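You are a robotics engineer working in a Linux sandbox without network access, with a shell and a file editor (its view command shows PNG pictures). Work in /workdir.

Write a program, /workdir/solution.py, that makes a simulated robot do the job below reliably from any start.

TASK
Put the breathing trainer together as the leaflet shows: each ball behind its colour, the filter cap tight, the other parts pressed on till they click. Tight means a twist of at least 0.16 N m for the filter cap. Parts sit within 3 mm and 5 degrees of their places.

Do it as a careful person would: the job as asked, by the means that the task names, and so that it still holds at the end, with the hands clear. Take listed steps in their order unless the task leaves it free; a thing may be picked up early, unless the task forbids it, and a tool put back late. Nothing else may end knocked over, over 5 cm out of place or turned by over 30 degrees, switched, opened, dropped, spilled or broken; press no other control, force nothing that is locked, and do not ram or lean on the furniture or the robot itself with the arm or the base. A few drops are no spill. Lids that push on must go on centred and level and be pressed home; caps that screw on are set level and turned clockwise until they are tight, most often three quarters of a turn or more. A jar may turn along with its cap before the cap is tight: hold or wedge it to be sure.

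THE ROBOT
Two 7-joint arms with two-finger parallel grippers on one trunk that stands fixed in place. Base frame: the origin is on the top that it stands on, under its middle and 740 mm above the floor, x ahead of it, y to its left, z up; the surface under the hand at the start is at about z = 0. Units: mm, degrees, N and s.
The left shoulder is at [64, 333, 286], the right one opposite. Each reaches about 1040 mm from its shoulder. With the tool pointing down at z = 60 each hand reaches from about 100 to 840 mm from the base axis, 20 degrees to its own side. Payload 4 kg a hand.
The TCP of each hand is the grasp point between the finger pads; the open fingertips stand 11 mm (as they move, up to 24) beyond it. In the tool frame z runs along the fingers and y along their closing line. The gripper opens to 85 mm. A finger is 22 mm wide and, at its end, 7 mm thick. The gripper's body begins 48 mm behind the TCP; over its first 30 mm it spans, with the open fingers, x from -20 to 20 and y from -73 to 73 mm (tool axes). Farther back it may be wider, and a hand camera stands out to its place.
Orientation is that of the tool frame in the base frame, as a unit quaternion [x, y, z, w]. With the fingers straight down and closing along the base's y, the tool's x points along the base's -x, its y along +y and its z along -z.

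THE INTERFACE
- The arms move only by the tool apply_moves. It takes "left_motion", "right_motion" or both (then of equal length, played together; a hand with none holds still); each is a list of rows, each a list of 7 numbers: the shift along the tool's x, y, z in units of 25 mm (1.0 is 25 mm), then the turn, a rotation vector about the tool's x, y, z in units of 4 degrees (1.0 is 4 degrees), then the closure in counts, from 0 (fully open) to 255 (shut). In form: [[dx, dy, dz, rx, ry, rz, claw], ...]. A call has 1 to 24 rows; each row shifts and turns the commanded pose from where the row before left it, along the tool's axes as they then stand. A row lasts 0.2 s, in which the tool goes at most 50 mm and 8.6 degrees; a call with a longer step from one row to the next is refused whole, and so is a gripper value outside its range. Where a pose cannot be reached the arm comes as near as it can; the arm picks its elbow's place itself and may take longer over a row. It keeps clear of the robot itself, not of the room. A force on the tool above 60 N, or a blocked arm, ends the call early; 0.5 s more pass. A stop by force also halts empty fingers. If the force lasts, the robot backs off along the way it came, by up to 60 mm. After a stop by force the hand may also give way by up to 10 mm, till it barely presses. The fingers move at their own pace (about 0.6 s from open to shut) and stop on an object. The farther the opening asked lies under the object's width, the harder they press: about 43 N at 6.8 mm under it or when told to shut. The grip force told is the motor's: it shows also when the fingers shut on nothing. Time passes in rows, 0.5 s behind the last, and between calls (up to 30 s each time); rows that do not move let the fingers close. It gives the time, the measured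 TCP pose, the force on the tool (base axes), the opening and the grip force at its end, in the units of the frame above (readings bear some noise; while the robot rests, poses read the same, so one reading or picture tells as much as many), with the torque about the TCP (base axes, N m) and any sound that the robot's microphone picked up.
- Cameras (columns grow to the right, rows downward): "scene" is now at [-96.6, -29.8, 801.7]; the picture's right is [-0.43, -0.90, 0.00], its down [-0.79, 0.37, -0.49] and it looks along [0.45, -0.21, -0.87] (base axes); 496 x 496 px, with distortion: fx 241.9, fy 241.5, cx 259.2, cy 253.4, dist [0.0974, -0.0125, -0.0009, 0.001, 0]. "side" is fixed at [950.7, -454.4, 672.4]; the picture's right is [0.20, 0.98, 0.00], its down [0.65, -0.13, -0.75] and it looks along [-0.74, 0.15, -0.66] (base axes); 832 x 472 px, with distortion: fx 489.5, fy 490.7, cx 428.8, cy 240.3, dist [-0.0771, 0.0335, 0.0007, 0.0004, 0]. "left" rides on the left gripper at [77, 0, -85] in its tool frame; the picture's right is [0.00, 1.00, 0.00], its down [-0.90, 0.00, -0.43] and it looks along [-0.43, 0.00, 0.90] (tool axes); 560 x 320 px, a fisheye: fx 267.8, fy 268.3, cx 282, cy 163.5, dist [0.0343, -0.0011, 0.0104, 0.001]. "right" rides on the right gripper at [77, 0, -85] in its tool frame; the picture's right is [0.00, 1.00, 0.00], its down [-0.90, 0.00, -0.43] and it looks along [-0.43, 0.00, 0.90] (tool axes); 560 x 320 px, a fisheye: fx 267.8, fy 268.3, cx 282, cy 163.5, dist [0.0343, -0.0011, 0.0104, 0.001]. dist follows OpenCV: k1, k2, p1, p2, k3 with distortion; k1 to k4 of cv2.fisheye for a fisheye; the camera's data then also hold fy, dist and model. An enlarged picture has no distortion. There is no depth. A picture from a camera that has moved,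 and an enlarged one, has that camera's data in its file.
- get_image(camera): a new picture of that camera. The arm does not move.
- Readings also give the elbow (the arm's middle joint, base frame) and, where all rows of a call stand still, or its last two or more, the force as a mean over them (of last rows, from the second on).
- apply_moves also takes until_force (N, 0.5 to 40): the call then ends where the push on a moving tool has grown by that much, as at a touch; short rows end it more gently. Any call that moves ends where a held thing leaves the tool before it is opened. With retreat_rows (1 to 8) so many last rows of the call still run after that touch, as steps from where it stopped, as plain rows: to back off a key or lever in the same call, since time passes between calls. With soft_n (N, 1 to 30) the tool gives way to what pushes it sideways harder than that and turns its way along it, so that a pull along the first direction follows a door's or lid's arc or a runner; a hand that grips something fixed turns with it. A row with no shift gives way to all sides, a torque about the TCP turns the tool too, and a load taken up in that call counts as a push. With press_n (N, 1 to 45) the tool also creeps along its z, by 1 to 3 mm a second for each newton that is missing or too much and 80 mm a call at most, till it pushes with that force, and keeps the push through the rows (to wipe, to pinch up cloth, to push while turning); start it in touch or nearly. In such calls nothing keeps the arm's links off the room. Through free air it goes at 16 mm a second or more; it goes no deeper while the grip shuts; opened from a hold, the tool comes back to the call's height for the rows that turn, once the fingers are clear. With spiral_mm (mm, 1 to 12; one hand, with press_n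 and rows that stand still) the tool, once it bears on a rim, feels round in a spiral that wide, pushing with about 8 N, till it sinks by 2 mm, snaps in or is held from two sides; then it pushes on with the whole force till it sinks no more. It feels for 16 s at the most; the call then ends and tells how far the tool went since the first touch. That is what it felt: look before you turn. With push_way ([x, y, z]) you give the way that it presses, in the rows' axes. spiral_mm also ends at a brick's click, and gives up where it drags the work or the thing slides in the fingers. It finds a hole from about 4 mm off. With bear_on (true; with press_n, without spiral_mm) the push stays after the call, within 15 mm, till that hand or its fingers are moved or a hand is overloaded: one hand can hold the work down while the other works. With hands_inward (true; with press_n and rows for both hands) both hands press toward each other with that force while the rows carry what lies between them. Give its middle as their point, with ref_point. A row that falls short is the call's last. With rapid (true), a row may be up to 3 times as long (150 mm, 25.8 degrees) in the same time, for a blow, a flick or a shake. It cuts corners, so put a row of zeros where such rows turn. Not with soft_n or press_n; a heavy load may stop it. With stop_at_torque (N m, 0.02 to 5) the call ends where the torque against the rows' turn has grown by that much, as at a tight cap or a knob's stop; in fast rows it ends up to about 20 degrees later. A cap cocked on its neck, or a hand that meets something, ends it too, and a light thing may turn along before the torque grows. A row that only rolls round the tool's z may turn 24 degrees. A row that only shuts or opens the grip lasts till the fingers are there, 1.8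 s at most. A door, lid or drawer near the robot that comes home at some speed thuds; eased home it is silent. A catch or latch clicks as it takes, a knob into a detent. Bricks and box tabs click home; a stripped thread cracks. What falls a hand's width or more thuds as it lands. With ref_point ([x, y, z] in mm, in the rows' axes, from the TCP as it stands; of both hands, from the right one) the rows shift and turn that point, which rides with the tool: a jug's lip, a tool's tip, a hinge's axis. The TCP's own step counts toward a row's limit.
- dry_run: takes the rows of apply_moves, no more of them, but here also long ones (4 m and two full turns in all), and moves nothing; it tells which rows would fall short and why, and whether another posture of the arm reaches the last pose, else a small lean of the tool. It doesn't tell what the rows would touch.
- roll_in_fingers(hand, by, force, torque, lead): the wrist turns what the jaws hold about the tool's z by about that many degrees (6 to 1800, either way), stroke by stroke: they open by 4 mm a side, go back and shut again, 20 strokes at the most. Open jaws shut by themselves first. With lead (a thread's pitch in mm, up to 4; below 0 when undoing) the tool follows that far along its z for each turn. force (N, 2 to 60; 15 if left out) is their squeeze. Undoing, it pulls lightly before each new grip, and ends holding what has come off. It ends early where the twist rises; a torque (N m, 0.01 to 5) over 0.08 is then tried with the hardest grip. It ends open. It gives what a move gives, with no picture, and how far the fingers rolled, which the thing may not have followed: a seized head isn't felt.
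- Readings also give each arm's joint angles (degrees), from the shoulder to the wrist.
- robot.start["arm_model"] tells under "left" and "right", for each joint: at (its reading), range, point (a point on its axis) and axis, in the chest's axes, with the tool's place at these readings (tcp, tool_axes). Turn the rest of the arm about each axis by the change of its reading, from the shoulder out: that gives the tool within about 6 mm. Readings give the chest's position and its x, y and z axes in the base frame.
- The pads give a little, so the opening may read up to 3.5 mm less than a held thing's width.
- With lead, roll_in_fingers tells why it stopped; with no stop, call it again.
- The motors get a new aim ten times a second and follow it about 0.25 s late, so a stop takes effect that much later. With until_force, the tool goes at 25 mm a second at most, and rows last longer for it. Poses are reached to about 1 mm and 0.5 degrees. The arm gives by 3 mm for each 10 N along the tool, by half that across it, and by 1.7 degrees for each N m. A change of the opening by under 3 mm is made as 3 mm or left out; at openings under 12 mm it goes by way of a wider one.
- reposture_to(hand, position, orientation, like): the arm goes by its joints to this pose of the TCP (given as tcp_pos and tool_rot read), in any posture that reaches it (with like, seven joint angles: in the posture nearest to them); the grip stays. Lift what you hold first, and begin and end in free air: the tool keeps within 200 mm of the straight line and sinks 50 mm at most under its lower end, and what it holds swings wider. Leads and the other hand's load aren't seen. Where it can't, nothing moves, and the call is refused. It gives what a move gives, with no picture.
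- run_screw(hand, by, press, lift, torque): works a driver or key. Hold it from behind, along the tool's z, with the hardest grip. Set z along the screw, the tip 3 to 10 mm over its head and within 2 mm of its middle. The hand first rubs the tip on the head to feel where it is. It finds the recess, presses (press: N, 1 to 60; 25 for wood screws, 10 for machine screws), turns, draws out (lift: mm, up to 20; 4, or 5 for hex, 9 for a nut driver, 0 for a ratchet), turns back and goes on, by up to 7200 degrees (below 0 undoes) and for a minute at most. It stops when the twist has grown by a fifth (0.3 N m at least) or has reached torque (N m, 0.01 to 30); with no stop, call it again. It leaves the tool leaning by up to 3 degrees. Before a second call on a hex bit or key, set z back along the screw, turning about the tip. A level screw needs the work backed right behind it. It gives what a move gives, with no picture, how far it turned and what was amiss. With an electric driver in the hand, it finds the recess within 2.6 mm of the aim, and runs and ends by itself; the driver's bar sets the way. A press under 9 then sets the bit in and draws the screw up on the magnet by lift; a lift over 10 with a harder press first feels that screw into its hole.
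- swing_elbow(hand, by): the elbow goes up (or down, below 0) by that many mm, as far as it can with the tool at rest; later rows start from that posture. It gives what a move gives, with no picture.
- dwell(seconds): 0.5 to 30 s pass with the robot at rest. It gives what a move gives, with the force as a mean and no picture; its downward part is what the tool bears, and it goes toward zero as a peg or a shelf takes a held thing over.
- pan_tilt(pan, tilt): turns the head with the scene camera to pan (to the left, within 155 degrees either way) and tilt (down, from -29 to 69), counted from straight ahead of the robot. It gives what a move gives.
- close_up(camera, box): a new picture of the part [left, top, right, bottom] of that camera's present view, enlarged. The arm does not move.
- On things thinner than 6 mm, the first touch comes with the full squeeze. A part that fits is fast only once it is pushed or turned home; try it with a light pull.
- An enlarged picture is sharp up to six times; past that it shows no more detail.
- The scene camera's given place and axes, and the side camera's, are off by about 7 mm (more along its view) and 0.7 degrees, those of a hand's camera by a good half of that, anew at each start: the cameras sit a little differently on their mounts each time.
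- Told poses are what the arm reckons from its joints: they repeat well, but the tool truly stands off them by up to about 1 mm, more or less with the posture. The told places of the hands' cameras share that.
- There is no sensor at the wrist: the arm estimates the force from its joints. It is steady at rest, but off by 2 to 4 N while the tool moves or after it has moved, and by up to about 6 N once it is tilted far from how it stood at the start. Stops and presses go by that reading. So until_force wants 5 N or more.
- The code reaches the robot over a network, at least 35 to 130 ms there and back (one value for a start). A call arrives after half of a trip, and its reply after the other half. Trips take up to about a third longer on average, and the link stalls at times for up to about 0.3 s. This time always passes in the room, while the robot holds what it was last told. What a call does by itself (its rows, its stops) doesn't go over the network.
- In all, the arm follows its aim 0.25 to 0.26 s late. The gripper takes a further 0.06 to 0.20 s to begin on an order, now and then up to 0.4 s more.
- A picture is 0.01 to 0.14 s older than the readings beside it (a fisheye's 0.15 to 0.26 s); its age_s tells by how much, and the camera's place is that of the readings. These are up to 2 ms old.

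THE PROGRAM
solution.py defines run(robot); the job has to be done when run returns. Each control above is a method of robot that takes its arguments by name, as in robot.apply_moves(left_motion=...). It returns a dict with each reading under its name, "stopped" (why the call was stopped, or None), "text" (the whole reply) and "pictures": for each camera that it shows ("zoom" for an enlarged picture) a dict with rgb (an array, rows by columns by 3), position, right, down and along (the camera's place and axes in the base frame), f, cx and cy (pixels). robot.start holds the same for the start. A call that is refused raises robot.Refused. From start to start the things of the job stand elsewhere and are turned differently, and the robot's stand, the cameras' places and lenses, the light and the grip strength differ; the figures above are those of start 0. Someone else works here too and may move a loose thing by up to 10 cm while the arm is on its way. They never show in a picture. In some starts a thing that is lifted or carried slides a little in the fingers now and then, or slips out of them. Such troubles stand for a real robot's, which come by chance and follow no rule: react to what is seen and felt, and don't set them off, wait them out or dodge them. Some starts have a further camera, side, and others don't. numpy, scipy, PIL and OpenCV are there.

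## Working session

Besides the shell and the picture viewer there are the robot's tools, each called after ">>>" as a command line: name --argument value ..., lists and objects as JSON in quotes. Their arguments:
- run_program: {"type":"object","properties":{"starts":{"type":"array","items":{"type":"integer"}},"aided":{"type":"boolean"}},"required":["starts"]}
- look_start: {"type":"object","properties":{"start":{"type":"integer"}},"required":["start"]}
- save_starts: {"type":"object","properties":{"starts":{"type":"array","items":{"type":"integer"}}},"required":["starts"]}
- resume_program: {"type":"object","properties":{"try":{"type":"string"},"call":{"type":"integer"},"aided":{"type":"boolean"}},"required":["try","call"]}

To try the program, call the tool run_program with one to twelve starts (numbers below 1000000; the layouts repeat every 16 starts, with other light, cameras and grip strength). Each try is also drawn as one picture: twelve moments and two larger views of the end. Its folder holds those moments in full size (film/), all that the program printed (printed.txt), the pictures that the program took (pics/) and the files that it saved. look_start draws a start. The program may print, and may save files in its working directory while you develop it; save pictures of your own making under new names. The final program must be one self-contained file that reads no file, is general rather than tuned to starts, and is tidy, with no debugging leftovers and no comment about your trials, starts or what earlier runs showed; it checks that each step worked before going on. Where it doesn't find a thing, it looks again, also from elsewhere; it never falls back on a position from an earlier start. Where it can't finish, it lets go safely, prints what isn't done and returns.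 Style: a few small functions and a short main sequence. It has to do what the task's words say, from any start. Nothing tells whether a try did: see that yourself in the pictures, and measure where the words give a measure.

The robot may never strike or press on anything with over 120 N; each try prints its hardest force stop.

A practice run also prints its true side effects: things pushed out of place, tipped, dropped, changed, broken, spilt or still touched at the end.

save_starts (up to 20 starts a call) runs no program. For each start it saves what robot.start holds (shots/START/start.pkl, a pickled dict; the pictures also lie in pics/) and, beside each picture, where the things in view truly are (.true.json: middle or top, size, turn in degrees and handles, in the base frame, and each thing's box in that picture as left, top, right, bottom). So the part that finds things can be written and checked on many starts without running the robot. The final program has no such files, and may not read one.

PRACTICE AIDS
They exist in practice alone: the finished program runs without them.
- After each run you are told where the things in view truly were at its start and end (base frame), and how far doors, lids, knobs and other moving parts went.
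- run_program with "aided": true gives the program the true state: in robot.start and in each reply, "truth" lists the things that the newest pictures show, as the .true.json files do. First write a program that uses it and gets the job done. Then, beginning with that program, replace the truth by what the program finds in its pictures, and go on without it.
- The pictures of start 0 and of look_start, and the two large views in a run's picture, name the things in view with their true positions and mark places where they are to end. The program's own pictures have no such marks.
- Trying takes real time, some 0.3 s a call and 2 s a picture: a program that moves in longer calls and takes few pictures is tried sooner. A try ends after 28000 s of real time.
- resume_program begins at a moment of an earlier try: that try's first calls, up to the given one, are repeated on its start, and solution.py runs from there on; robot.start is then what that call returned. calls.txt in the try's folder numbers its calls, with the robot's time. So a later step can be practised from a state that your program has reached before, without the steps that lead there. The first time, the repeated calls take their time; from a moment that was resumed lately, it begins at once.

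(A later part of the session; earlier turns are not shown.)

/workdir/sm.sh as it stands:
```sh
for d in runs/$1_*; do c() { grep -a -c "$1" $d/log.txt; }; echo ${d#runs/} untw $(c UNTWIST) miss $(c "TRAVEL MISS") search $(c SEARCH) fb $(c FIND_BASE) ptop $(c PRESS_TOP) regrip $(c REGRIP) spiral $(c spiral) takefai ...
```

>>> run_program --starts '[48,64,84,56,57,59,60,62,65,66,67,69]' --aided true

```text
start 48: the program ran to its end; ended at 777 s after 438 calls; force stops 0; side effects: none; picture: runs/031_start48/film.png
truly, at the start (base frame, mm): trainer base middle [254.0, -342.0, 17.0], turned -25.0 degrees; red ball middle [111.0, -237.0, 22.0], turned 55.0 degrees; yellow ball middle [30.0, -180.0, 22.0], turned 55.0 degrees; green ball middle [71.0, -208.0, 22.0], turned 55.0 degrees; air filter middle [329.0, -470.0, 12.0], turned 31.0 degrees; clear tube middle [317.0, -157.0, 53.0], turned -48.0 degrees; clear tube middle [126.0, -142.0, 53.0], turned -16.0 degrees; clear tube middle [13.0, -101.0, 53.0], turned -80.0 degrees; air pipe middle [472.0, -464.0, 53.0], turned -66.0 degrees; top bridge middle [555.0, -392.0, 11.0], turned -32.0 degrees; filter cap middle [413.0, -536.0, 22.0], turned 61.0 degrees; ribbed connector middle [580.0, -536.0, 25.0], turned -67.0 degrees; mouthpiece middle [381.0, -412.0, 17.0], turned -43.0 degrees; dust cap middle [419.0, -652.0, 8.0], turned -79.0 degrees; leaflet middle [561.0, -161.0, 133.0], turned -47.0 degrees
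truly, at the end (base frame, mm): trainer base middle [261.0, -342.0, 17.0], turned -29.0 degrees; red ball middle [222.0, -291.0, 43.0], turned -14.0 degrees; yellow ball middle [259.0, -312.0, 43.0], turned -130.0 degrees; green ball middle [295.0, -332.0, 43.0], turned -79.0 degrees; air filter middle [298.0, -395.0, 35.0], turned 41.0 degrees; clear tube middle [223.0, -291.0, 73.0], turned -64.0 degrees; clear tube middle [260.0, -312.0, 73.0], turned -127.0 degrees; clear tube middle [296.0, -333.0, 73.0], turned 12.0 degrees; air pipe middle [328.0, -350.0, 73.0], turned -105.0 degrees; top bridge middle [274.0, -320.0, 128.0], turned -30.0 degrees; filter cap middle [298.0, -394.0, 42.0], turned 111.0 degrees; ribbed connector middle [298.0, -394.0, 77.0], turned -7.0 degrees; mouthpiece middle [298.0, -394.0, 109.0], turned 7.0 degrees; dust cap middle [298.0, -394.0, 122.0], turned -19.0 degrees; ball rest middle [72.0, -208.0, 6.0], turned -36.0 degrees; leaflet middle [561.0, -161.0, 133.0], turned -47.0 degrees
tilts []
clicks 8

start 64: the program ran to its end; ended at 647 s after 360 calls; force stops 0; side effects: none; picture: runs/031_start64/film.png
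truly, at the start (base frame, mm): trainer base middle [254.0, -342.0, 17.0], turned -25.0 degrees; red ball middle [111.0, -237.0, 22.0], turned 55.0 degrees; yellow ball middle [30.0, -180.0, 22.0], turned 55.0 degrees; green ball middle [70.0, -208.0, 22.0], turned 55.0 degrees; air filter middle [329.0, -470.0, 12.0], turned 31.0 degrees; clear tube middle [317.0, -157.0, 53.0], turned -48.0 degrees; clear tube middle [126.0, -142.0, 53.0], turned -16.0 degrees; clear tube middle [13.0, -101.0, 53.0], turned -80.0 degrees; air pipe middle [472.0, -464.0, 53.0], turned -66.0 degrees; top bridge middle [555.0, -392.0, 11.0], turned -32.0 degrees; filter cap middle [413.0, -536.0, 22.0], turned 61.0 degrees; ribbed connector middle [580.0, -536.0, 25.0], turned -67.0 degrees; mouthpiece middle [381.0, -413.0, 17.0], turned -43.0 degrees; dust cap middle [419.0, -652.0, 8.0], turned -79.0 degrees; leaflet middle [561.0, -161.0, 133.0], turned -47.0 degrees
truly, at the end (base frame, mm): trainer base middle [249.0, -347.0, 17.0], turned -22.0 degrees; red ball middle [206.0, -301.0, 43.0], turned 3.0 degrees; yellow ball middle [243.0, -317.0, 43.0], turned -107.0 degrees; green ball middle [283.0, -333.0, 43.0], turned -77.0 degrees; air filter middle [292.0, -394.0, 35.0], turned 48.0 degrees; clear tube middle [205.0, -301.0, 73.0], turned -64.0 degrees; clear tube middle [244.0, -317.0, 73.0], turned -98.0 degrees; clear tube middle [283.0, -332.0, 73.0], turned 21.0 degrees; air pipe middle [316.0, -346.0, 73.0], turned -97.0 degrees; top bridge middle [259.0, -323.0, 128.0], turned -22.0 degrees; filter cap middle [293.0, -393.0, 42.0], turned 120.0 degrees; ribbed connector middle [293.0, -393.0, 77.0], turned 2.0 degrees; mouthpiece middle [293.0, -393.0,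 109.0], turned 15.0 degrees; dust cap middle [293.0, -393.0, 123.0], turned -15.0 degrees; ball rest middle [71.0, -209.0, 6.0], turned -35.0 degrees; leaflet middle [561.0, -161.0, 133.0], turned -47.0 degrees
tilts [('mouthpiece', 1), ('dust cap', 1)]
clicks 8

start 84: the program ran to its end; ended at 786 s after 456 calls; force stops 0; side effects: none; picture: runs/031_start84/film.png
truly, at the start (base frame, mm): trainer base middle [230.0, 303.0, 17.0], turned -158.0 degrees; red ball middle [349.0, 496.0, 22.0], turned -65.0 degrees; yellow ball middle [439.0, 538.0, 22.0], turned -65.0 degrees; green ball middle [394.0, 517.0, 22.0], turned -65.0 degrees; air filter middle [125.0, 165.0, 12.0], turned -52.0 degrees; clear tube middle [362.0, 372.0, 53.0], turned -139.0 degrees; clear tube middle [312.0, 428.0, 53.0], turned -125.0 degrees; clear tube middle [550.0, 545.0, 53.0], turned -131.0 degrees; air pipe middle [169.0, 118.0, 53.0], turned -149.0 degrees; top bridge middle [234.0, 81.0, 11.0], turned -125.0 degrees; filter cap middle [46.0, 178.0, 22.0], turned -59.0 degrees; ribbed connector middle [95.0, 128.0, 25.0], turned -105.0 degrees; mouthpiece middle [92.0, 245.0, 17.0], turned -108.0 degrees; dust cap middle [-41.0, 221.0, 8.0], turned -171.0 degrees; leaflet middle [472.0, 63.0, 133.0], turned -128.0 degrees; ball rest middle [394.0, 517.0, 6.0], turned -155.0 degrees
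truly, at the end (base frame, mm): trainer base middle [230.0, 303.0, 17.0], turned -160.0 degrees; red ball middle [292.0, 299.0, 43.0], turned -86.0 degrees; yellow ball middle [255.0, 284.0, 43.0], turned -107.0 degrees; green ball middle [216.0, 270.0, 43.0], turned -105.0 degrees; air filter middle [166.0, 309.0, 35.0], turned 78.0 degrees; clear tube middle [293.0, 299.0, 73.0], turned -138.0 degrees; clear tube middle [254.0, 285.0, 73.0], turned -124.0 degrees; clear tube middle [215.0, 270.0, 73.0], turned 140.0 degrees; air pipe middle [181.0, 257.0, 73.0], turned -99.0 degrees; top bridge middle [239.0, 279.0, 128.0], turned -160.0 degrees; filter cap middle [166.0, 308.0, 42.0], turned -19.0 degrees; ribbed connector middle [166.0, 308.0, 77.0], turned -35.0 degrees; mouthpiece middle [166.0, 309.0, 109.0], turned -98.0 degrees; dust cap middle [166.0, 309.0, 123.0], turned -81.0 degrees; ball rest middle [394.0, 518.0, 6.0], turned -155.0 degrees; leaflet middle [472.0, 63.0, 133.0], turned -128.0 degrees
tilts []
clicks 8

start 56: the program ran to its end; ended at 743 s after 413 calls; force stops 0; side effects: none; picture: runs/031_start56/film.png
truly, at the start (base frame, mm): trainer base middle [287.0, -320.0, 17.0], turned -10.0 degrees; red ball middle [40.0, -212.0, 22.0], turned 36.0 degrees; yellow ball middle [-19.0, -131.0, 22.0], turned 36.0 degrees; green ball middle [10.0, -172.0, 22.0], turned 36.0 degrees; air filter middle [377.0, -416.0, 12.0], turned 70.0 degrees; clear tube middle [111.0, -158.0, 53.0], turned -70.0 degrees; clear tube middle [229.0, -135.0, 53.0], turned -70.0 degrees; clear tube middle [71.0, -52.0, 53.0], turned -57.0 degrees; air pipe middle [385.0, -233.0, 53.0], turned -62.0 degrees; top bridge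 middle [527.0, -458.0, 11.0], turned -71.0 degrees; filter cap middle [400.0, -490.0, 22.0], turned 60.0 degrees; ribbed connector middle [434.0, -571.0, 25.0], turned -26.0 degrees; mouthpiece middle [239.0, -498.0, 17.0], turned -33.0 degrees; dust cap middle [357.0, -567.0, 8.0], turned -61.0 degrees; leaflet middle [539.0, -158.0, 133.0], turned -54.0 degrees
truly, at the end (base frame, mm): trainer base middle [287.0, -329.0, 17.0], turned -5.0 degrees; red ball middle [231.0, -298.0, 43.0], turned -54.0 degrees; yellow ball middle [274.0, -302.0, 43.0], turned -104.0 degrees; green ball middle [315.0, -304.0, 43.0], turned -73.0 degrees; air filter middle [343.0, -361.0, 37.0], turned 105.0 degrees; clear tube middle [273.0, -302.0, 73.0], turned -144.0 degrees; clear tube middle [231.0, -298.0, 73.0], turned -109.0 degrees; clear tube middle [315.0, -305.0, 73.0], turned -1.0 degrees; air pipe middle [351.0, -308.0, 73.0], turned -77.0 degrees; top bridge middle [289.0, -303.0, 128.0], turned -5.0 degrees; filter cap middle [342.0, -360.0, 42.0], turned 85.0 degrees; ribbed connector middle [343.0, -361.0, 77.0], turned -127.0 degrees; mouthpiece middle [343.0, -361.0, 109.0], turned -77.0 degrees; dust cap middle [343.0, -361.0, 123.0], turned -62.0 degrees; leaflet middle [539.0, -158.0, 133.0], turned -54.0 degrees; ball rest middle [11.0, -172.0, 6.0], turned -54.0 degrees
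tilts [('ribbed connector', 1), ('mouthpiece', 1), ('dust cap', 1)]
clicks 8

start 57: the program ran to its end; ended at 720 s after 384 calls; force stops 0; side effects: none; picture: runs/031_start57/film.png
truly, at the start (base frame, mm): trainer base middle [286.0, -295.0, 17.0], turned -18.0 degrees; red ball middle [144.0, -186.0, 22.0], turned 38.0 degrees; yellow ball middle [82.0, -108.0, 22.0], turned 38.0 degrees; green ball middle [113.0, -147.0, 22.0], turned 38.0 degrees; air filter middle [320.0, -446.0, 12.0], turned 39.0 degrees; clear tube middle [223.0, -158.0, 53.0], turned -47.0 degrees; clear tube middle [166.0, -99.0, 53.0], turned -21.0 degrees; clear tube middle [15.0, -88.0, 53.0], turned -37.0 degrees; air pipe middle [412.0, -373.0, 53.0], turned -77.0 degrees; top bridge middle [561.0, -432.0, 11.0], turned -18.0 degrees; filter cap middle [261.0, -485.0, 22.0], turned 14.0 degrees; ribbed connector middle [457.0, -580.0, 25.0], turned -61.0 degrees; mouthpiece middle [409.0, -459.0, 17.0], turned -60.0 degrees; dust cap middle [341.0, -548.0, 8.0], turned -75.0 degrees; leaflet middle [369.0, -46.0, 133.0], turned -37.0 degrees; ball rest middle [113.0, -147.0, 6.0], turned -52.0 degrees
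truly, at the end (base frame, mm): trainer base middle [290.0, -298.0, 17.0], turned -21.0 degrees; red ball middle [244.0, -252.0, 43.0], turned -3.0 degrees; yellow ball middle [285.0, -267.0, 43.0], turned -2.0 degrees; green ball middle [324.0, -282.0, 43.0], turned -22.0 degrees; air filter middle [334.0, -344.0, 35.0], turned 58.0 degrees; clear tube middle [245.0, -253.0, 73.0], turned -37.0 degrees; clear tube middle [284.0, -268.0, 73.0], turned -131.0 degrees; clear tube middle [323.0, -283.0, 73.0], turned 63.0 degrees; air pipe middle [357.0, -296.0, 73.0], turned -78.0 degrees; top bridge middle [299.0, -273.0, 128.0], turned -22.0 degrees; filter cap middle [334.0, -344.0, 42.0], turned 54.0 degrees; ribbed connector middle [334.0, -344.0, 77.0], turned 38.0 degrees; mouthpiece middle [334.0, -344.0, 109.0], turned 99.0 degrees; dust cap middle [335.0, -344.0, 123.0], turned -6.0 degrees; leaflet middle [369.0, -46.0, 133.0], turned -37.0 degrees; ball rest middle [113.0, -147.0, 6.0], turned -52.0 degrees
tilts []
clicks 8

start 59: the program ran to its end; ended at 670 s after 387 calls; force stops 0; side effects: none; picture: runs/031_start59/film.png
truly, at the start (base frame, mm): trainer base middle [334.0, -359.0, 17.0], turned -47.0 degrees; red ball middle [93.0, -186.0, 22.0], turned 34.0 degrees; yellow ball middle [37.0, -103.0, 22.0], turned 34.0 degrees; green ball middle [65.0, -144.0, 22.0], turned 34.0 degrees; air filter middle [264.0, -431.0, 12.0], turned 25.0 degrees; clear tube middle [159.0, -280.0, 53.0], turned -60.0 degrees; clear tube middle [265.0, -169.0, 53.0], turned -72.0 degrees; clear tube middle [170.0, -25.0, 53.0], turned -29.0 degrees; air pipe middle [398.0, -304.0, 53.0], turned -61.0 degrees; top bridge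 middle [585.0, -513.0, 11.0], turned -15.0 degrees; filter cap middle [449.0, -438.0, 22.0], turned 7.0 degrees; ribbed connector middle [317.0, -592.0, 25.0], turned -55.0 degrees; mouthpiece middle [252.0, -521.0, 17.0], turned -64.0 degrees; dust cap middle [440.0, -517.0, 8.0], turned -26.0 degrees; leaflet middle [535.0, -121.0, 133.0], turned -36.0 degrees
truly, at the end (base frame, mm): trainer base middle [330.0, -363.0, 17.0], turned -45.0 degrees; red ball middle [308.0, -303.0, 43.0], turned -61.0 degrees; yellow ball middle [337.0, -334.0, 43.0], turned -12.0 degrees; green ball middle [366.0, -363.0, 43.0], turned -12.0 degrees; air filter middle [351.0, -424.0, 35.0], turned 39.0 degrees; clear tube middle [308.0, -303.0, 73.0], turned -108.0 degrees; clear tube middle [337.0, -333.0, 73.0], turned 173.0 degrees; clear tube middle [367.0, -363.0, 73.0], turned -31.0 degrees; air pipe middle [392.0, -389.0, 73.0], turned -147.0 degrees; top bridge middle [348.0, -345.0, 128.0], turned -46.0 degrees; filter cap middle [351.0, -423.0, 42.0], turned 82.0 degrees; ribbed connector middle [351.0, -423.0, 77.0], turned 40.0 degrees; mouthpiece middle [351.0, -423.0, 109.0], turned 8.0 degrees; dust cap middle [352.0, -423.0, 123.0], turned 9.0 degrees; leaflet middle [535.0, -121.0, 133.0], turned -36.0 degrees; ball rest middle [66.0, -144.0, 6.0], turned -56.0 degrees
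tilts []
clicks 8

start 60: the program ran to its end; ended at 639 s after 359 calls; force stops 0; side effects: none; picture: runs/031_start60/film.png
truly, at the start (base frame, mm): trainer base middle [270.0, -310.0, 17.0], turned -27.0 degrees; red ball middle [84.0, -167.0, 22.0], turned 48.0 degrees; yellow ball middle [10.0, -100.0, 22.0], turned 48.0 degrees; green ball middle [47.0, -134.0, 22.0], turned 48.0 degrees; air filter middle [369.0, -406.0, 12.0], turned 27.0 degrees; clear tube middle [179.0, -160.0, 53.0], turned -29.0 degrees; clear tube middle [140.0, -90.0, 53.0], turned -42.0 degrees; clear tube middle [95.0, -5.0, 53.0], turned -43.0 degrees; air pipe middle [416.0, -390.0, 53.0], turned -37.0 degrees; top bridge middle [500.0, -461.0, 11.0], turned -23.0 degrees; filter cap middle [417.0, -522.0, 22.0], turned 34.0 degrees; ribbed connector middle [418.0, -602.0, 25.0], turned -42.0 degrees; mouthpiece middle [266.0, -480.0, 17.0], turned -27.0 degrees; dust cap middle [285.0, -577.0, 8.0], turned -76.0 degrees; leaflet middle [524.0, -199.0, 133.0], turned -40.0 degrees; ball rest middle [47.0, -134.0, 6.0], turned -42.0 degrees
truly, at the end (base frame, mm): trainer base middle [265.0, -318.0, 17.0], turned -21.0 degrees; red ball middle [219.0, -273.0, 43.0], turned 7.0 degrees; yellow ball middle [259.0, -289.0, 43.0], turned 146.0 degrees; green ball middle [297.0, -303.0, 43.0], turned 7.0 degrees; air filter middle [309.0, -365.0, 36.0], turned 26.0 degrees; clear tube middle [220.0, -273.0, 73.0], turned -77.0 degrees; clear tube middle [259.0, -288.0, 73.0], turned -152.0 degrees; clear tube middle [298.0, -303.0, 73.0], turned -64.0 degrees; air pipe middle [332.0, -316.0, 73.0], turned -8.0 degrees; top bridge middle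 [274.0, -294.0, 128.0], turned -21.0 degrees; filter cap middle [309.0, -364.0, 42.0], turned 85.0 degrees; ribbed connector middle [309.0, -364.0, 77.0], turned 36.0 degrees; mouthpiece middle [309.0, -364.0, 110.0], turned 82.0 degrees; dust cap middle [309.0, -364.0, 124.0], turned 3.0 degrees; leaflet middle [524.0, -199.0, 133.0], turned -40.0 degrees; ball rest middle [46.0, -133.0, 6.0], turned -42.0 degrees
tilts []
clicks 8

start 62: the program ran to its end; ended at 716 s after 396 calls; force stops 0; side effects: none; picture: runs/031_start62/film.png
truly, at the start (base frame, mm): trainer base middle [299.0, -309.0, 17.0], turned -57.0 degrees; red ball middle [133.0, -214.0, 22.0], turned 44.0 degrees; yellow ball middle [64.0, -142.0, 22.0], turned 44.0 degrees; green ball middle [98.0, -178.0, 22.0], turned 44.0 degrees; air filter middle [294.0, -508.0, 12.0], turned 49.0 degrees; clear tube middle [186.0, -108.0, 53.0], turned -49.0 degrees; clear tube middle [231.0, -52.0, 53.0], turned -50.0 degrees; clear tube middle [72.0, -67.0, 53.0], turned -24.0 degrees; air pipe middle [425.0, -266.0, 53.0], turned -43.0 degrees; top bridge middle [553.0, -512.0, 11.0], turned -41.0 degrees; filter cap middle [400.0, -403.0, 22.0], turned 13.0 degrees; ribbed connector middle [435.0, -461.0, 25.0], turned -79.0 degrees; mouthpiece middle [245.0, -490.0, 17.0], turned -51.0 degrees; dust cap middle [389.0, -514.0, 8.0], turned -67.0 degrees; leaflet middle [495.0, -148.0, 133.0], turned -44.0 degrees
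truly, at the end (base frame, mm): trainer base middle [295.0, -315.0, 17.0], turned -55.0 degrees; red ball middle [283.0, -252.0, 43.0], turned 48.0 degrees; yellow ball middle [306.0, -286.0, 43.0], turned 0.0 degrees; green ball middle [330.0, -321.0, 43.0], turned -62.0 degrees; air filter middle [306.0, -378.0, 35.0], turned 75.0 degrees; clear tube middle [331.0, -321.0, 73.0], turned -100.0 degrees; clear tube middle [282.0, -252.0, 73.0], turned -57.0 degrees; clear tube middle [307.0, -286.0, 73.0], turned 11.0 degrees; air pipe middle [352.0, -350.0, 73.0], turned -99.0 degrees; top bridge middle [316.0, -300.0, 128.0], turned -54.0 degrees; filter cap middle [306.0, -378.0, 42.0], turned 38.0 degrees; ribbed connector middle [306.0, -378.0, 77.0], turned -93.0 degrees; mouthpiece middle [306.0, -378.0, 109.0], turned 24.0 degrees; dust cap middle [306.0, -378.0, 123.0], turned -42.0 degrees; leaflet middle [499.0, -131.0, 133.0], turned -47.0 degrees; ball rest middle [98.0, -178.0, 6.0], turned -46.0 degrees
tilts [('clear tube', 180)]
clicks 8

start 65: the program ran to its end; ended at 663 s after 382 calls; force stops 0; side effects: none; picture: runs/031_start65/film.png
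truly, at the start (base frame, mm): trainer base middle [285.0, -311.0, 17.0], turned -32.0 degrees; red ball middle [148.0, -245.0, 22.0], turned 64.0 degrees; yellow ball middle [58.0, -202.0, 22.0], turned 64.0 degrees; green ball middle [103.0, -223.0, 22.0], turned 64.0 degrees; air filter middle [350.0, -490.0, 12.0], turned 46.0 degrees; clear tube middle [164.0, -145.0, 53.0], turned -23.0 degrees; clear tube middle [210.0, -110.0, 53.0], turned -55.0 degrees; clear tube middle [232.0, -12.0, 53.0], turned -75.0 degrees; air pipe middle [401.0, -279.0, 53.0], turned -45.0 degrees; top bridge middle [553.0, -469.0, 11.0], turned -63.0 degrees; filter cap middle [413.0, -419.0, 22.0], turned 66.0 degrees; ribbed connector middle [448.0, -571.0, 25.0], turned -76.0 degrees; mouthpiece middle [185.0, -473.0, 17.0], turned -46.0 degrees; dust cap middle [311.0, -617.0, 8.0], turned -76.0 degrees; leaflet middle [550.0, -197.0, 133.0], turned -40.0 degrees
truly, at the end (base frame, mm): trainer base middle [284.0, -314.0, 17.0], turned -32.0 degrees; red ball middle [247.0, -261.0, 43.0], turned 26.0 degrees; yellow ball middle [285.0, -283.0, 43.0], turned -54.0 degrees; green ball middle [319.0, -305.0, 43.0], turned -68.0 degrees; air filter middle [319.0, -368.0, 35.0], turned 64.0 degrees; clear tube middle [248.0, -261.0, 73.0], turned -56.0 degrees; clear tube middle [284.0, -283.0, 73.0], turned -146.0 degrees; clear tube middle [319.0, -305.0, 73.0], turned -146.0 degrees; air pipe middle [350.0, -324.0, 73.0], turned -76.0 degrees; top bridge middle [297.0, -292.0, 128.0], turned -32.0 degrees; filter cap middle [319.0, -367.0, 42.0], turned 65.0 degrees; ribbed connector middle [319.0, -367.0, 77.0], turned -38.0 degrees; mouthpiece middle [319.0, -367.0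, 109.0], turned 62.0 degrees; dust cap middle [319.0, -367.0, 123.0], turned -8.0 degrees; ball rest middle [103.0, -223.0, 6.0], turned -26.0 degrees; leaflet middle [550.0, -197.0, 133.0], turned -40.0 degrees
tilts []
clicks 8

start 66: the program ran to its end; ended at 701 s after 403 calls; force stops 0; side effects: none; picture: runs/031_start66/film.png
truly, at the start (base frame, mm): trainer base middle [306.0, -320.0, 17.0], turned -39.0 degrees; red ball middle [171.0, -233.0, 22.0], turned 32.0 degrees; yellow ball middle [118.0, -148.0, 22.0], turned 32.0 degrees; green ball middle [145.0, -191.0, 22.0], turned 32.0 degrees; air filter middle [376.0, -437.0, 12.0], turned 75.0 degrees; clear tube middle [250.0, -143.0, 53.0], turned -41.0 degrees; clear tube middle [175.0, -91.0, 53.0], turned -50.0 degrees; clear tube middle [90.0, -43.0, 53.0], turned -49.0 degrees; air pipe middle [419.0, -396.0, 53.0], turned -71.0 degrees; top bridge middle [574.0, -479.0, 11.0], turned -40.0 degrees; filter cap middle [464.0, -506.0, 22.0], turned 12.0 degrees; ribbed connector middle [557.0, -556.0, 25.0], turned -30.0 degrees; mouthpiece middle [336.0, -553.0, 17.0], turned -49.0 degrees; dust cap middle [446.0, -614.0, 8.0], turned -42.0 degrees; leaflet middle [518.0, -114.0, 133.0], turned -31.0 degrees; ball rest middle [145.0, -191.0, 6.0], turned -58.0 degrees
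truly, at the end (base frame, mm): trainer base middle [299.0, -322.0, 17.0], turned -33.0 degrees; red ball middle [264.0, -269.0, 43.0], turned -9.0 degrees; yellow ball middle [300.0, -293.0, 43.0], turned -12.0 degrees; green ball middle [335.0, -315.0, 43.0], turned -63.0 degrees; air filter middle [334.0, -377.0, 35.0], turned 162.0 degrees; clear tube middle [265.0, -269.0, 73.0], turned -51.0 degrees; clear tube middle [300.0, -292.0, 73.0], turned -92.0 degrees; clear tube middle [335.0, -315.0, 73.0], turned -47.0 degrees; air pipe middle [366.0, -334.0, 73.0], turned -97.0 degrees; top bridge middle [313.0, -301.0, 128.0], turned -33.0 degrees; filter cap middle [334.0, -377.0, 42.0], turned 40.0 degrees; ribbed connector middle [334.0, -377.0, 77.0], turned -2.0 degrees; mouthpiece middle [334.0, -377.0, 109.0], turned 28.0 degrees; dust cap middle [334.0, -377.0, 123.0], turned 15.0 degrees; ball rest middle [144.0, -191.0, 6.0], turned -58.0 degrees; leaflet middle [518.0, -114.0, 133.0], turned -31.0 degrees
tilts []
clicks 8

start 67: the program ran to its end; ended at 666 s after 373 calls; force stops 0; side effects: none; picture: runs/031_start67/film.png
truly, at the start (base frame, mm): trainer base middle [325.0, -299.0, 17.0], turned -15.0 degrees; red ball middle [47.0, -212.0, 22.0], turned 9.0 degrees; yellow ball middle [32.0, -113.0, 22.0], turned 9.0 degrees; green ball middle [39.0, -162.0, 22.0], turned 9.0 degrees; air filter middle [281.0, -527.0, 12.0], turned 31.0 degrees; clear tube middle [169.0, -261.0, 53.0], turned -35.0 degrees; clear tube middle [221.0, -149.0, 53.0], turned -78.0 degrees; clear tube middle [113.0, -43.0, 53.0], turned -39.0 degrees; air pipe middle [453.0, -399.0, 53.0], turned -29.0 degrees; top bridge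 middle [562.0, -559.0, 11.0], turned -39.0 degrees; filter cap middle [443.0, -552.0, 22.0], turned 48.0 degrees; ribbed connector middle [392.0, -674.0, 25.0], turned -62.0 degrees; mouthpiece middle [352.0, -558.0, 17.0], turned -59.0 degrees; dust cap middle [386.0, -502.0, 8.0], turned -32.0 degrees; leaflet middle [523.0, -168.0, 133.0], turned -49.0 degrees
truly, at the end (base frame, mm): trainer base middle [325.0, -301.0, 17.0], turned -16.0 degrees; red ball middle [276.0, -260.0, 43.0], turned -106.0 degrees; yellow ball middle [316.0, -273.0, 43.0], turned 1.0 degrees; green ball middle [358.0, -282.0, 43.0], turned 12.0 degrees; air filter middle [374.0, -343.0, 36.0], turned 65.0 degrees; clear tube middle [276.0, -260.0, 73.0], turned -52.0 degrees; clear tube middle [317.0, -272.0, 73.0], turned -150.0 degrees; clear tube middle [357.0, -283.0, 73.0], turned -25.0 degrees; air pipe middle [392.0, -292.0, 73.0], turned -4.0 degrees; top bridge middle [332.0, -276.0, 128.0], turned -15.0 degrees; filter cap middle [374.0, -342.0, 42.0], turned 53.0 degrees; ribbed connector middle [374.0, -342.0, 77.0], turned 92.0 degrees; mouthpiece middle [374.0, -342.0, 109.0], turned -36.0 degrees; dust cap middle [374.0, -342.0, 123.0], turned 33.0 degrees; leaflet middle [523.0, -168.0, 133.0], turned -49.0 degrees; ball rest middle [40.0, -161.0, 6.0], turned -81.0 degrees
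tilts [('air filter', 1)]
clicks 8

start 69: the program ran to its end; ended at 637 s after 378 calls; force stops 0; side effects: none; picture: runs/031_start69/film.png
truly, at the start (base frame, mm): trainer base middle [268.0, -362.0, 17.0], turned -36.0 degrees; red ball middle [178.0, -211.0, 22.0], turned 51.0 degrees; yellow ball middle [100.0, -148.0, 22.0], turned 51.0 degrees; green ball middle [139.0, -179.0, 22.0], turned 51.0 degrees; air filter middle [362.0, -462.0, 12.0], turned 63.0 degrees; clear tube middle [275.0, -181.0, 53.0], turned -65.0 degrees; clear tube middle [215.0, -83.0, 53.0], turned -56.0 degrees; clear tube middle [62.0, -77.0, 53.0], turned -16.0 degrees; air pipe middle [462.0, -459.0, 53.0], turned -68.0 degrees; top bridge middle [617.0, -426.0, 11.0], turned -32.0 degrees; filter cap middle [449.0, -530.0, 22.0], turned 32.0 degrees; ribbed connector middle [307.0, -584.0, 25.0], turned -23.0 degrees; mouthpiece middle [342.0, -534.0, 17.0], turned -45.0 degrees; dust cap middle [393.0, -638.0, 8.0], turned -70.0 degrees; leaflet middle [441.0, -68.0, 133.0], turned -35.0 degrees; ball rest middle [139.0, -179.0, 6.0], turned -39.0 degrees
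truly, at the end (base frame, mm): trainer base middle [267.0, -364.0, 17.0], turned -35.0 degrees; red ball middle [235.0, -310.0, 43.0], turned 18.0 degrees; yellow ball middle [267.0, -333.0, 43.0], turned -30.0 degrees; green ball middle [303.0, -358.0, 43.0], turned -51.0 degrees; air filter middle [298.0, -419.0, 35.0], turned 87.0 degrees; clear tube middle [234.0, -310.0, 73.0], turned -91.0 degrees; clear tube middle [268.0, -334.0, 73.0], turned -166.0 degrees; clear tube middle [303.0, -358.0, 73.0], turned -130.0 degrees; air pipe middle [332.0, -378.0, 73.0], turned -133.0 degrees; top bridge middle [281.0, -343.0, 128.0], turned -34.0 degrees; filter cap middle [299.0, -419.0, 42.0], turned 67.0 degrees; ribbed connector middle [299.0, -419.0, 77.0], turned 162.0 degrees; mouthpiece middle [299.0, -419.0, 109.0], turned 110.0 degrees; dust cap middle [299.0, -419.0, 123.0], turned -14.0 degrees; ball rest middle [140.0, -180.0, 6.0], turned -39.0 degrees; leaflet middle [441.0, -68.0, 133.0], turned -35.0 degrees
tilts []
clicks 8
```

```bash
cd /workdir && ls && sh sm.sh 031; cat build.sh
```

```text
arm.py
bak17
bak20
bak29
build.sh
core.py
data.py
dev.py
exp1.py
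exp2.py
exp3.py
exp4.py
geom.py
job.py
kin.py
lg.sh
lib0.py
mont.py
motion.py
ov.py
pics
pk.py
runs
see.py
shots
sm.sh
solution.py
st.py
start0
031_start48 untw 1 miss 0 search 1 fb 1 ptop 2 regrip 1 spiral 0 takefail 0 ballin 3 thud 2 left 1
031_start56 untw 2 miss 0 search 1 fb 0 ptop 1 regrip 0 spiral 0 takefail 0 ballin 3 thud 1 left 0
031_start57 untw 2 miss 0 search 1 fb 0 ptop 0 regrip 0 spiral 0 takefail 0 ballin 3 thud 0 left 0
031_start59 untw 2 miss 0 search 1 fb 0 ptop 1 regrip 0 spiral 0 takefail 0 ballin 3 thud 0 left 1
031_start60 untw 1 miss 0 search 1 fb 0 ptop 0 regrip 0 spiral 0 takefail 0 ballin 3 thud 2 left 0
031_start62 untw 2 miss 1 search 3 fb 0 ptop 0 regrip 0 spiral 0 takefail 1 ballin 3 thud 2 left 1
031_start64 untw 0 miss 0 search 1 fb 0 ptop 0 regrip 0 spiral 0 takefail 0 ballin 3 thud 1 left 0
031_start65 untw 2 miss 0 search 1 fb 0 ptop 1 regrip 0 spiral 0 takefail 0 ballin 3 thud 2 left 0
031_start66 untw 2 miss 0 search 1 fb 0 ptop 2 regrip 0 spiral 0 takefail 0 ballin 3 thud 2 left 0
031_start67 untw 3 miss 0 search 1 fb 0 ptop 0 regrip 0 spiral 0 takefail 0 ballin 3 thud 2 left 0
031_start69 untw 1 miss 0 search 1 fb 0 ptop 1 regrip 0 spiral 0 takefail 0 ballin 3 thud 0 left 0
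031_start84 untw 3 miss 3 search 1 fb 0 ptop 0 regrip 0 spiral 0 takefail 0 ballin 3 thud 2 left 0
(cat geom.py; sed 1d see.py; cat arm.py job.py) > core.py
if [ "$1" = final ]; then cp core.py solution.py; else cat core.py dev.py > solution.py; fi
python -c "import solution" && wc -l core.py
```

```bash
cd /workdir && cat geom.py see.py
```

```text
from collections import namedtuple
from contextlib import suppress
from copy import copy
from itertools import product

import numpy as np
import cv2
from scipy.ndimage import gaussian_filter1d
from scipy.spatial.transform import Rotation as Rot

UP = np.array([0., 0., 1.])


def flat(deg):
    a = np.radians(deg)
    return np.stack([np.cos(a), np.sin(a), 0 * a], -1)


def bearing(v):
    return np.degrees(np.arctan2(v[..., 1], v[..., 0]))


def wrap(deg):
    return (deg + 180) % 360 - 180


def norm(v):
    return np.linalg.norm(v, axis=-1)


def unit(v):
    return v / (norm(v)[..., None] + 1e-12)


def dot(a, b):
    return (a * b).sum(-1)


def turn(vector):
    return Rot.from_rotvec(vector, degrees=True).as_matrix()


def solid(z0, z1, r, x=0, y=0, hx=0, hy=0, soft=0):
    """An upright cylinder at (x, y), stretched to a box by hx and hy, its rims rounded by soft."""
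    return x, y, z0, z1, r, hx, hy, soft


TUBE_X = {'red ball': -58, 'yellow ball': -16, 'green ball': 26}
SHAPES = {
    'base': [solid(0, 20, 6, hx=76.7, hy=46.7, soft=6), solid(20, 28.6, 6.5, 62, 26), solid(20, 34, 14.8, 58, -28), solid(34, 34, 11.7, 58, -28)]
    + [s for x in TUBE_X.values() for s in (solid(20, 28, 13.6, x, 26), solid(30.2, 30.2, 4.8, x, 26), solid(20.3, 20.3, 7.5, x, -1))],
    'bridge': [solid(0, 22, 4, hx=74, hy=15, soft=3.5), solid(22.3, 22.3, 7.2, 62, 0)],
    'filter': [solid(1, 23.8, 11)],
    'filter cap': [solid(0, 26, 19.4), solid(26, 32, 16.1), solid(32, 43, 8), solid(44, 44, 5)],
    'tube': [solid(0, 105, 16), solid(104.9, 105, 14.3)],
    'pipe': [solid(0, 105, 9.5), solid(105, 105, 7)],
    'connector': [solid(0, 40, 11.5), solid(40, 49, 8), solid(50, 50, 5)],
    'mouthpiece': [solid(0, 21, 11.5), solid(21, 22, 14.1), solid(22, 34.5, 8.9), solid(34.5, 34.5, 6.4)],
    'dust cap': [solid(0, 15, 12)],
    'rest': [solid(0, 11, 4, hx=71, hy=18)],
    'idle hand': [solid(-20, 400, 100)],
    'leaflet': [solid(-1, 0, 2, 0, 148.5, hx=208, hy=146.5)],
    **{ball: [solid(.15, 24.85, 12.35, soft=12.35)] for ball in TUBE_X}}


TINTS = {  # brightness, blueness and greenness against the table; the least mistakable parts first
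    'base': (0, 1, .06), 'leaflet': (.2, .25, 0), 'bridge': (0, 1.1, .07), 'filter cap': (-.14, .8, .27), 'dust cap': (-.05, -.95, .1),
    'red ball': (-.28, -.75, -.38), 'yellow ball': (-.1, -1, .48), 'green ball': (-.24, .4, .53), 'connector': (0, .55, 0),
    'pipe': (.14, .22, -.03), 'filter': (.25, .33, -.04), 'mouthpiece': (.12, .25, -.03), 'tube': (0, .13, 0)}
WOOD = np.array([-.5, .07])
REST_Z = 9.4


def gap(P, shape):
    """Signed distance of points from a solid."""
    x, y, z0, z1, r, hx, hy, soft = shape
    side = np.hypot((np.abs(P[..., 0] - x) - hx).clip(0), (np.abs(P[..., 1] - y) - hy).clip(0)) - r + soft
    end = np.abs(P[..., 2] - (z0 + z1) / 2) - (z1 - z0) / 2 + soft
    return np.hypot(side.clip(0), end.clip(0)) + np.maximum(side, end).clip(None, 0) - soft


def outline(shape, eye, step):
    """Points on the edges that a solid shows to the eye, and the outward normals across the line of sight."""
    x, y, z0, z1, r, hx, hy, soft = shape
    out = flat(np.linspace(0, 360, int(6.3 * r / step) + 6, endpoint=False))
    rim = out * (r - soft)
    if hx:
        sides = [(h, h * [hx, hy, 0] + h * (r - soft) + np.abs(np.cross(UP, h)) * t)
                 for h, half in zip(flat(np.arange(0, 360, 90)), (hy, hx, hy, hx)) for t in np.arange(-half, half, step * 1.5)]
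        out, rim = np.array(sides).transpose(1, 0, 2)
    edges = []
    for z, sign in ((z1 - soft, 1), (z0 + soft, -1))[:1 + (z1 > z0)]:
        P = rim + [x, y, z]
        N = unit(np.cross(eye - P, np.cross(out, UP))) * np.sign(eye[2] - z)
        shown = (N[:, 2] * sign >= 0) | ((eye[2] - z) * sign > 0 and not soft)
        P, N = (P + soft * N)[shown], N[shown]
        edges.append((P, unit(N - unit(eye - P) * dot(N, unit(eye - P))[:, None])))
    away = eye - [x, y, eye[2]]
    if not hx and not soft and norm(away) > r:
        z = np.arange(z0 + step / 2, z1, step)[:, None] * UP
        for h in flat(bearing(away) + np.degrees(np.arccos(r / norm(away))) * np.array([-1, 1])):
            edges.append((z + h * r + [x, y, 0], h + 0 * z))
    return [np.concatenate(e) for e in zip(*edges)]


class Thing:
    """A part that stands or lies on a spot, kept as the place of its foot and its axes."""

    def __init__(self, name, spot, yaw=0., lying=False):
        self.name, self.shapes, self.lying = name, SHAPES[name], lying
        self.height, self.radius = np.max(self.shapes, 0)[3:5]
        self.R = turn(UP * yaw) @ turn([63 if name == 'leaflet' else 90 * lying, 0, 0])
        self.p = spot + lying * (UP * self.radius - self.R[:, 2] * self.height / 2)

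    def yaw(self):
        return bearing(self.R[:, 0])

    def middle(self):
        return self.at(UP * self.height / 2)

    def local(self, P):
        return (P - self.p) @ self.R

    def at(self, P):
        return self.p + P @ self.R.T

    def gap(self, P):
        P = self.local(P)
        return np.min([gap(P, s) for s in self.shapes if s[3] > s[2]], 0)

    def hides(self, P, eye):
        P, eye, hidden = self.local(P), self.local(eye), np.zeros(len(P), bool)
        for s in [s for s in self.shapes if s[3] > s[2]]:
            x, y, z0, z1, r, hx, hy, _ = s
            box = np.array([[[x - hx - r, y - hy - r, z0]], [[x + hx + r, y + hy + r, z1]]])
            ends = np.sort((box - P) / (eye - P + 1e-9), 0)
            t = np.linspace(ends[0].max(1), ends[1].min(1), 12).clip(0, 1)
            hidden |= (gap(P + t[..., None] * (eye - P), s) < -.2).any(0)
        return hidden

    def edges(self, eye, step=1.5):
        """The edge points that the eye sees, their normals, and which of them are rims of holes and dots."""
        lines = [outline(s, self.local(eye), step) for s in self.shapes]
        P, N = (np.concatenate(e) for e in zip(*lines))
        marks = np.repeat([s[2] == s[3] for s in self.shapes], [len(line[0]) for line in lines])
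        shown = ~self.hides(self.at(P), eye)
        return self.at(P[shown]), N[shown] @ self.R.T, marks[shown]
from geom import *


class View:
    """A picture as log brightness, blueness and greenness, with its camera."""

    def __init__(self, picture, tool=np.eye(3), mount=np.zeros(6)):
        self.tool, self.f, self.centre = tool, picture['f'], np.array([picture['cx'], picture['cy']])
        self.eye, self.axes = np.array(picture['position']), np.array([picture[k] for k in ('right', 'down', 'along')])
        self.remount(mount)
        log = np.log(np.asarray(picture['rgb'], np.float32) + 10)
        self.colours = cv2.GaussianBlur(log @ np.float32([[.17, -1, -.5], [.17, 0, 1], [.17, 1, -.5]]), (0, 0), .8)

    def remount(self, by):
        self.eye = self.eye + self.tool @ by[:3]
        self.axes = self.axes @ turn(self.tool @ by[3:]).T

    def project(self, P):
        q = (P - self.eye) @ self.axes.T
        return q[..., :2] / q[..., 2:].clip(1) * self.f + self.centre

    def shows(self, P, margin=3):
        uv = self.project(P)
        return ((uv > margin) & (uv < np.array(self.colours.shape[1::-1]) - margin)).all(-1)

    def sample(self, P):
        uv = np.resize(self.project(P).astype(np.float32), (P.size // 900 + 1, 300, 2))
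        return cv2.remap(self.colours, uv, None, cv2.INTER_LINEAR, borderMode=cv2.BORDER_REPLICATE).ravel()[:P.size].reshape(P.shape)

    def edges(self, things, others=(), step=1.5):
        P, N = (np.concatenate(e) for e in zip(*(thing.edges(self.eye, step)[:2] for thing in things)))
        shown = self.shows(P) & ~self.blocked(P, [*things, *others])
        return P[shown], N[shown]

    def blocked(self, P, things):
        return np.any([P[:, 2] > self.eye[2]] + [thing.hides(P, self.eye) for thing in things if thing.name != 'tube'], 0)

    def across(self, P, N, reach):
        """Offsets in mm across the edges, and how strongly the picture changes at each."""
        pixel = norm(P.mean(0) - self.eye) / self.f
        offsets = np.arange(-reach, reach, pixel / 2)
        change = gaussian_filter1d(self.sample(P[:, None] + N[:, None] * offsets[:, None]), max(2, .3 / pixel), 1, 1)
        strength = norm(gaussian_filter1d(change, .8, 0)) * 10
        return offsets, (strength - .7 * gaussian_filter1d(strength, 8, 1)).clip(0)


def lever(P, N, centre):
    """How far edges move across themselves for a shift (mm) and a turn (degrees) about the centre."""
    return np.hstack([N, np.radians(np.cross(P - centre, N))])


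def peaks(offsets, strength, near, width):
    """The offset of the edge that lies nearest to the expected one, and its weight."""
    i = (strength * np.exp(-((offsets - near[:, None]) / width) ** 2 / 2)).argmax(1)[:, None]
    i = (i + np.arange(-3, 4)).clip(0, len(offsets) - 1)
    w = np.take_along_axis(strength, i, 1) ** 4 + 1e-12
    found = dot(w, offsets[i]) / w.sum(1)
    return found, np.tanh(w.max(1) ** .25 / .06) / (1 + ((found - near) / width * 2) ** 2)


def solve(J, found, weight, spread):
    return np.linalg.solve(J.T @ (J * weight[:, None]) + np.diag(1 / spread ** 2), J.T @ (found * weight))


def align(view, things, others, free, reach, riders=()):
    """Moves things as one onto their edges, by the motions in the rows of free; the first three are searched widely.
    Returns the share of edges found."""
    centre, total = things[0].p, np.zeros(len(free))
    for wide in (True, False):
        P, N = view.edges(things, others)
        if len(P) < 20:
            return 0
        offsets, strength = view.across(P, N, 1.5 * reach * wide + 3)
        J, amount = lever(P, N, centre) @ free.T, np.zeros(len(free))
        if wide:
            size = np.abs(J[:, :3]).max(0)
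            tries = np.stack(np.meshgrid(*[np.arange(-n, n + 1) * .8 / s for s in size for n in [int(min(reach, 3 * s) / .8)]]), -1).reshape(-1, len(size))
            hits = np.tanh(gaussian_filter1d(strength, .4 / np.ptp(offsets[:2]), 1) / .06)[::2]
            at = ((tries @ J[::2, :3].T - offsets[0]) / np.ptp(offsets[:2])).round().astype(int).clip(0, len(offsets) - 1)
            amount[:3] = tries[(hits[np.arange(len(hits)), at].mean(1) - .005 * norm(tries * size)).argmax()]
        for width in (1.6, 1.3, 1, 1, 1):
            found, weight = peaks(offsets, strength, J @ amount, width * max(.6, 3 * np.ptp(offsets[:2])))
            amount = solve(J, found + J @ total, weight, np.ones(len(free))) - total
        total += amount
        centre = displace([*things, *riders], amount @ free, centre)
    return weight.mean()


def displace(things, by, centre):
    for thing in things:
        thing.p, thing.R = centre + by[:3] + turn(by[3:]) @ (thing.p - centre), turn(by[3:]) @ thing.R
    return centre + by[:3]


ON_TABLE = np.eye(6)[[0, 1, 5]]
MOUNT_SPREAD = np.array([2, 2, 2, .05, .05, .01, 9, 9, 9])


def calibrate(views, base, mount):
    """Improves on how the hand's camera sits off its told place, from views of the base from several sides."""
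    for reach in (15, 3, 2):
        rows, misfit = [], 0
        for view in views:
            seen = Thing('base', base.p, base.yaw())
            align(view, [seen], [], np.eye(6)[[0, 1, 5, 2]] * 5, reach)
            misfit = max(misfit, norm(seen.p - base.p))
            P, N = view.edges([seen])
            found, weight = peaks(*view.across(P, N, 3), np.zeros(len(P)), .6)
            J = -lever(P, N, view.eye) @ np.kron(np.eye(2), view.tool)
            rows.append((np.hstack([J, lever(P, N, base.p) @ ON_TABLE.T]), found + dot(P - base.at(seen.local(P)), N), weight))
        J, found, weight = map(np.concatenate, zip(*rows))
        by = solve(J, found + J[:, :6] @ mount, weight, MOUNT_SPREAD) - np.r_[mount, 0, 0, 0]
        mount = mount + by[:6]
        displace([base], by[6:] @ ON_TABLE, base.p)
        for view in views:
            view.remount(by[:6])
    return mount, misfit


def off_colour(colours, name):
    """How far colours are from a part's; 1 is the limit."""
    tint = np.array(TINTS[name][1:])
    error = colours[..., 1:] - WOOD - tint
    return np.hypot(error @ unit(tint) / (.3 + .3 * norm(tint)), error @ unit(tint)[::-1].dot([[1, 0], [0, -1]]) / .2)


def contrasts(view, thing, shifts, step):
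    """The outline and marks of a part, and for each of its shifts how well the picture changes across them, and the colours inside."""
    step = max(step, 3.3) if thing.name == 'tube' else step  # clear plastic shows its tint only some way in
    P, N, marks = thing.edges(view.eye, step * 1.5)
    use = marks | ~thing.hides(2 * (P + N * step * .6) - view.eye, view.eye)
    P, N, marks, tint = P[use], N[use], marks[use], np.array(TINTS[thing.name])
    inside, outside = (view.sample(shifts[:, None] + P + side * step * N) for side in (-.6, .6))
    hits = np.tanh(np.where(marks, norm(inside - outside) / .3, (inside - outside) @ tint / (tint @ tint) * 2))
    return P, N, marks, hits, inside


def likeness(view, thing, shifts, step):
    """How well the picture suits a part on every side and at its holes and dots, for each shift of the part."""
    P, N, marks, hits, inside = contrasts(view, thing, shifts, step)
    hits = np.where(view.shows(shifts[:, None] + P), hits, .2)
    ahead = thing.yaw() if thing.shapes[0][5] or thing.lying else bearing(view.eye - thing.p)
    group = np.where(marks, 4, (bearing(N) - ahead + 45) % 360 // 90)
    sides = [hits[:, group == g].mean(1).clip(.03) for g in np.unique(group)]
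    return np.exp(np.log(sides).mean(0) - off_colour(np.median(inside[:, ~marks], 1), thing.name) ** 4)


def showing(view, thing, others):
    """How well a part shows where it is thought to be, as far as the others leave it in sight."""
    P, N, _, hits, _ = contrasts(view, thing, np.zeros((1, 3)), 2)
    shown = view.shows(P) & ~view.blocked(P + 2 * N, others) & ~view.blocked(P - 2 * N, others)
    return hits[0, shown].sum() / max(shown.sum(), 8)


def open_spots(view, thing, near, radius, step, others):
    """The spots within radius of near where the picture has the part's colour and no other thing accounts for it."""
    ticks = np.arange(-radius, radius + 1, step)
    grid = np.stack(np.meshgrid(near[0] + ticks, near[1] + ticks, REST_Z * (thing.name in TUBE_X)), -1).reshape(-1, 3)
    grid = grid[view.shows(grid)]
    if thing.name == 'leaflet':
        return grid
    above = UP * (thing.radius if thing.lying else thing.shapes[0][3] * .7)
    grid = grid[off_colour(view.sample(grid + above), thing.name) < 1.3]
    for other in others:
        grid = grid[other.gap(grid + UP * 10) > 5]
        if thing.lying or other.name != 'tube':
            grid = grid[~other.hides(grid + above, view.eye)]
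    return grid


def candidates(view, name, near, radius, others, lying):
    """The three likeliest places of a part within radius of near, each with its score."""
    model = Thing(name, near, 0, lying)
    length = model.height / 2 if lying else model.shapes[0][5]
    step, swing = np.clip(length / 11, 3, 12), 60 if name == 'leaflet' else 180
    grid = open_spots(view, model, near, radius, step, others)
    tiles, best = np.unique(grid // (view.eye[2] / 4), axis=0, return_inverse=True)[1].ravel(), np.zeros((len(grid), 2))
    for tile in np.unique(tiles):
        here = np.flatnonzero(tiles == tile)
        middle = grid[here].mean(0)
        for yaw in np.arange(-swing, swing, np.degrees(step * 1.5 / length)) + bearing(middle - near) - 90 if length else [0]:
            thing = Thing(name, middle, yaw, lying)
            if name == 'leaflet' and thing.local(view.eye)[2] < 100:
                continue
            score = likeness(view, thing, grid[here] - middle, step)
            better = score > best[here, 0]
            best[here[better]] = np.c_[score, yaw + 0 * score][better]
    found = []
    while len(found) < 3 and len(grid) and best[:, 0].max() > .2:
        i = best[:, 0].argmax()
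        thing = Thing(name, grid[i], best[i, 1], lying)
        align(view, [thing], others, ON_TABLE[:2 + (length > 0)] * 5, step + 1)
        found.append((best[i, 0] if name == 'leaflet' else likeness(view, thing, np.zeros((1, 3)), step * .7)[0], thing))
        best[norm(grid - grid[i]) < 5 * step] = 0
    return found


def spot(view, name, near, radius, others=(), least=None, fallen=False):
    """The part of that name in the view, or None. Pale parts and the bridge are easily mistaken, so they need a higher score."""
    least = least or (.45 if name in ('base', 'leaflet', 'filter cap', 'dust cap', *TUBE_X) else .66)
    found = candidates(view, name, near, radius, others, False)
    if fallen and name not in ('bridge', *TUBE_X):
        found += candidates(view, name, near, radius, others, True)
    return max([(least, None)] + found, key=lambda f: f[0])[1]
```

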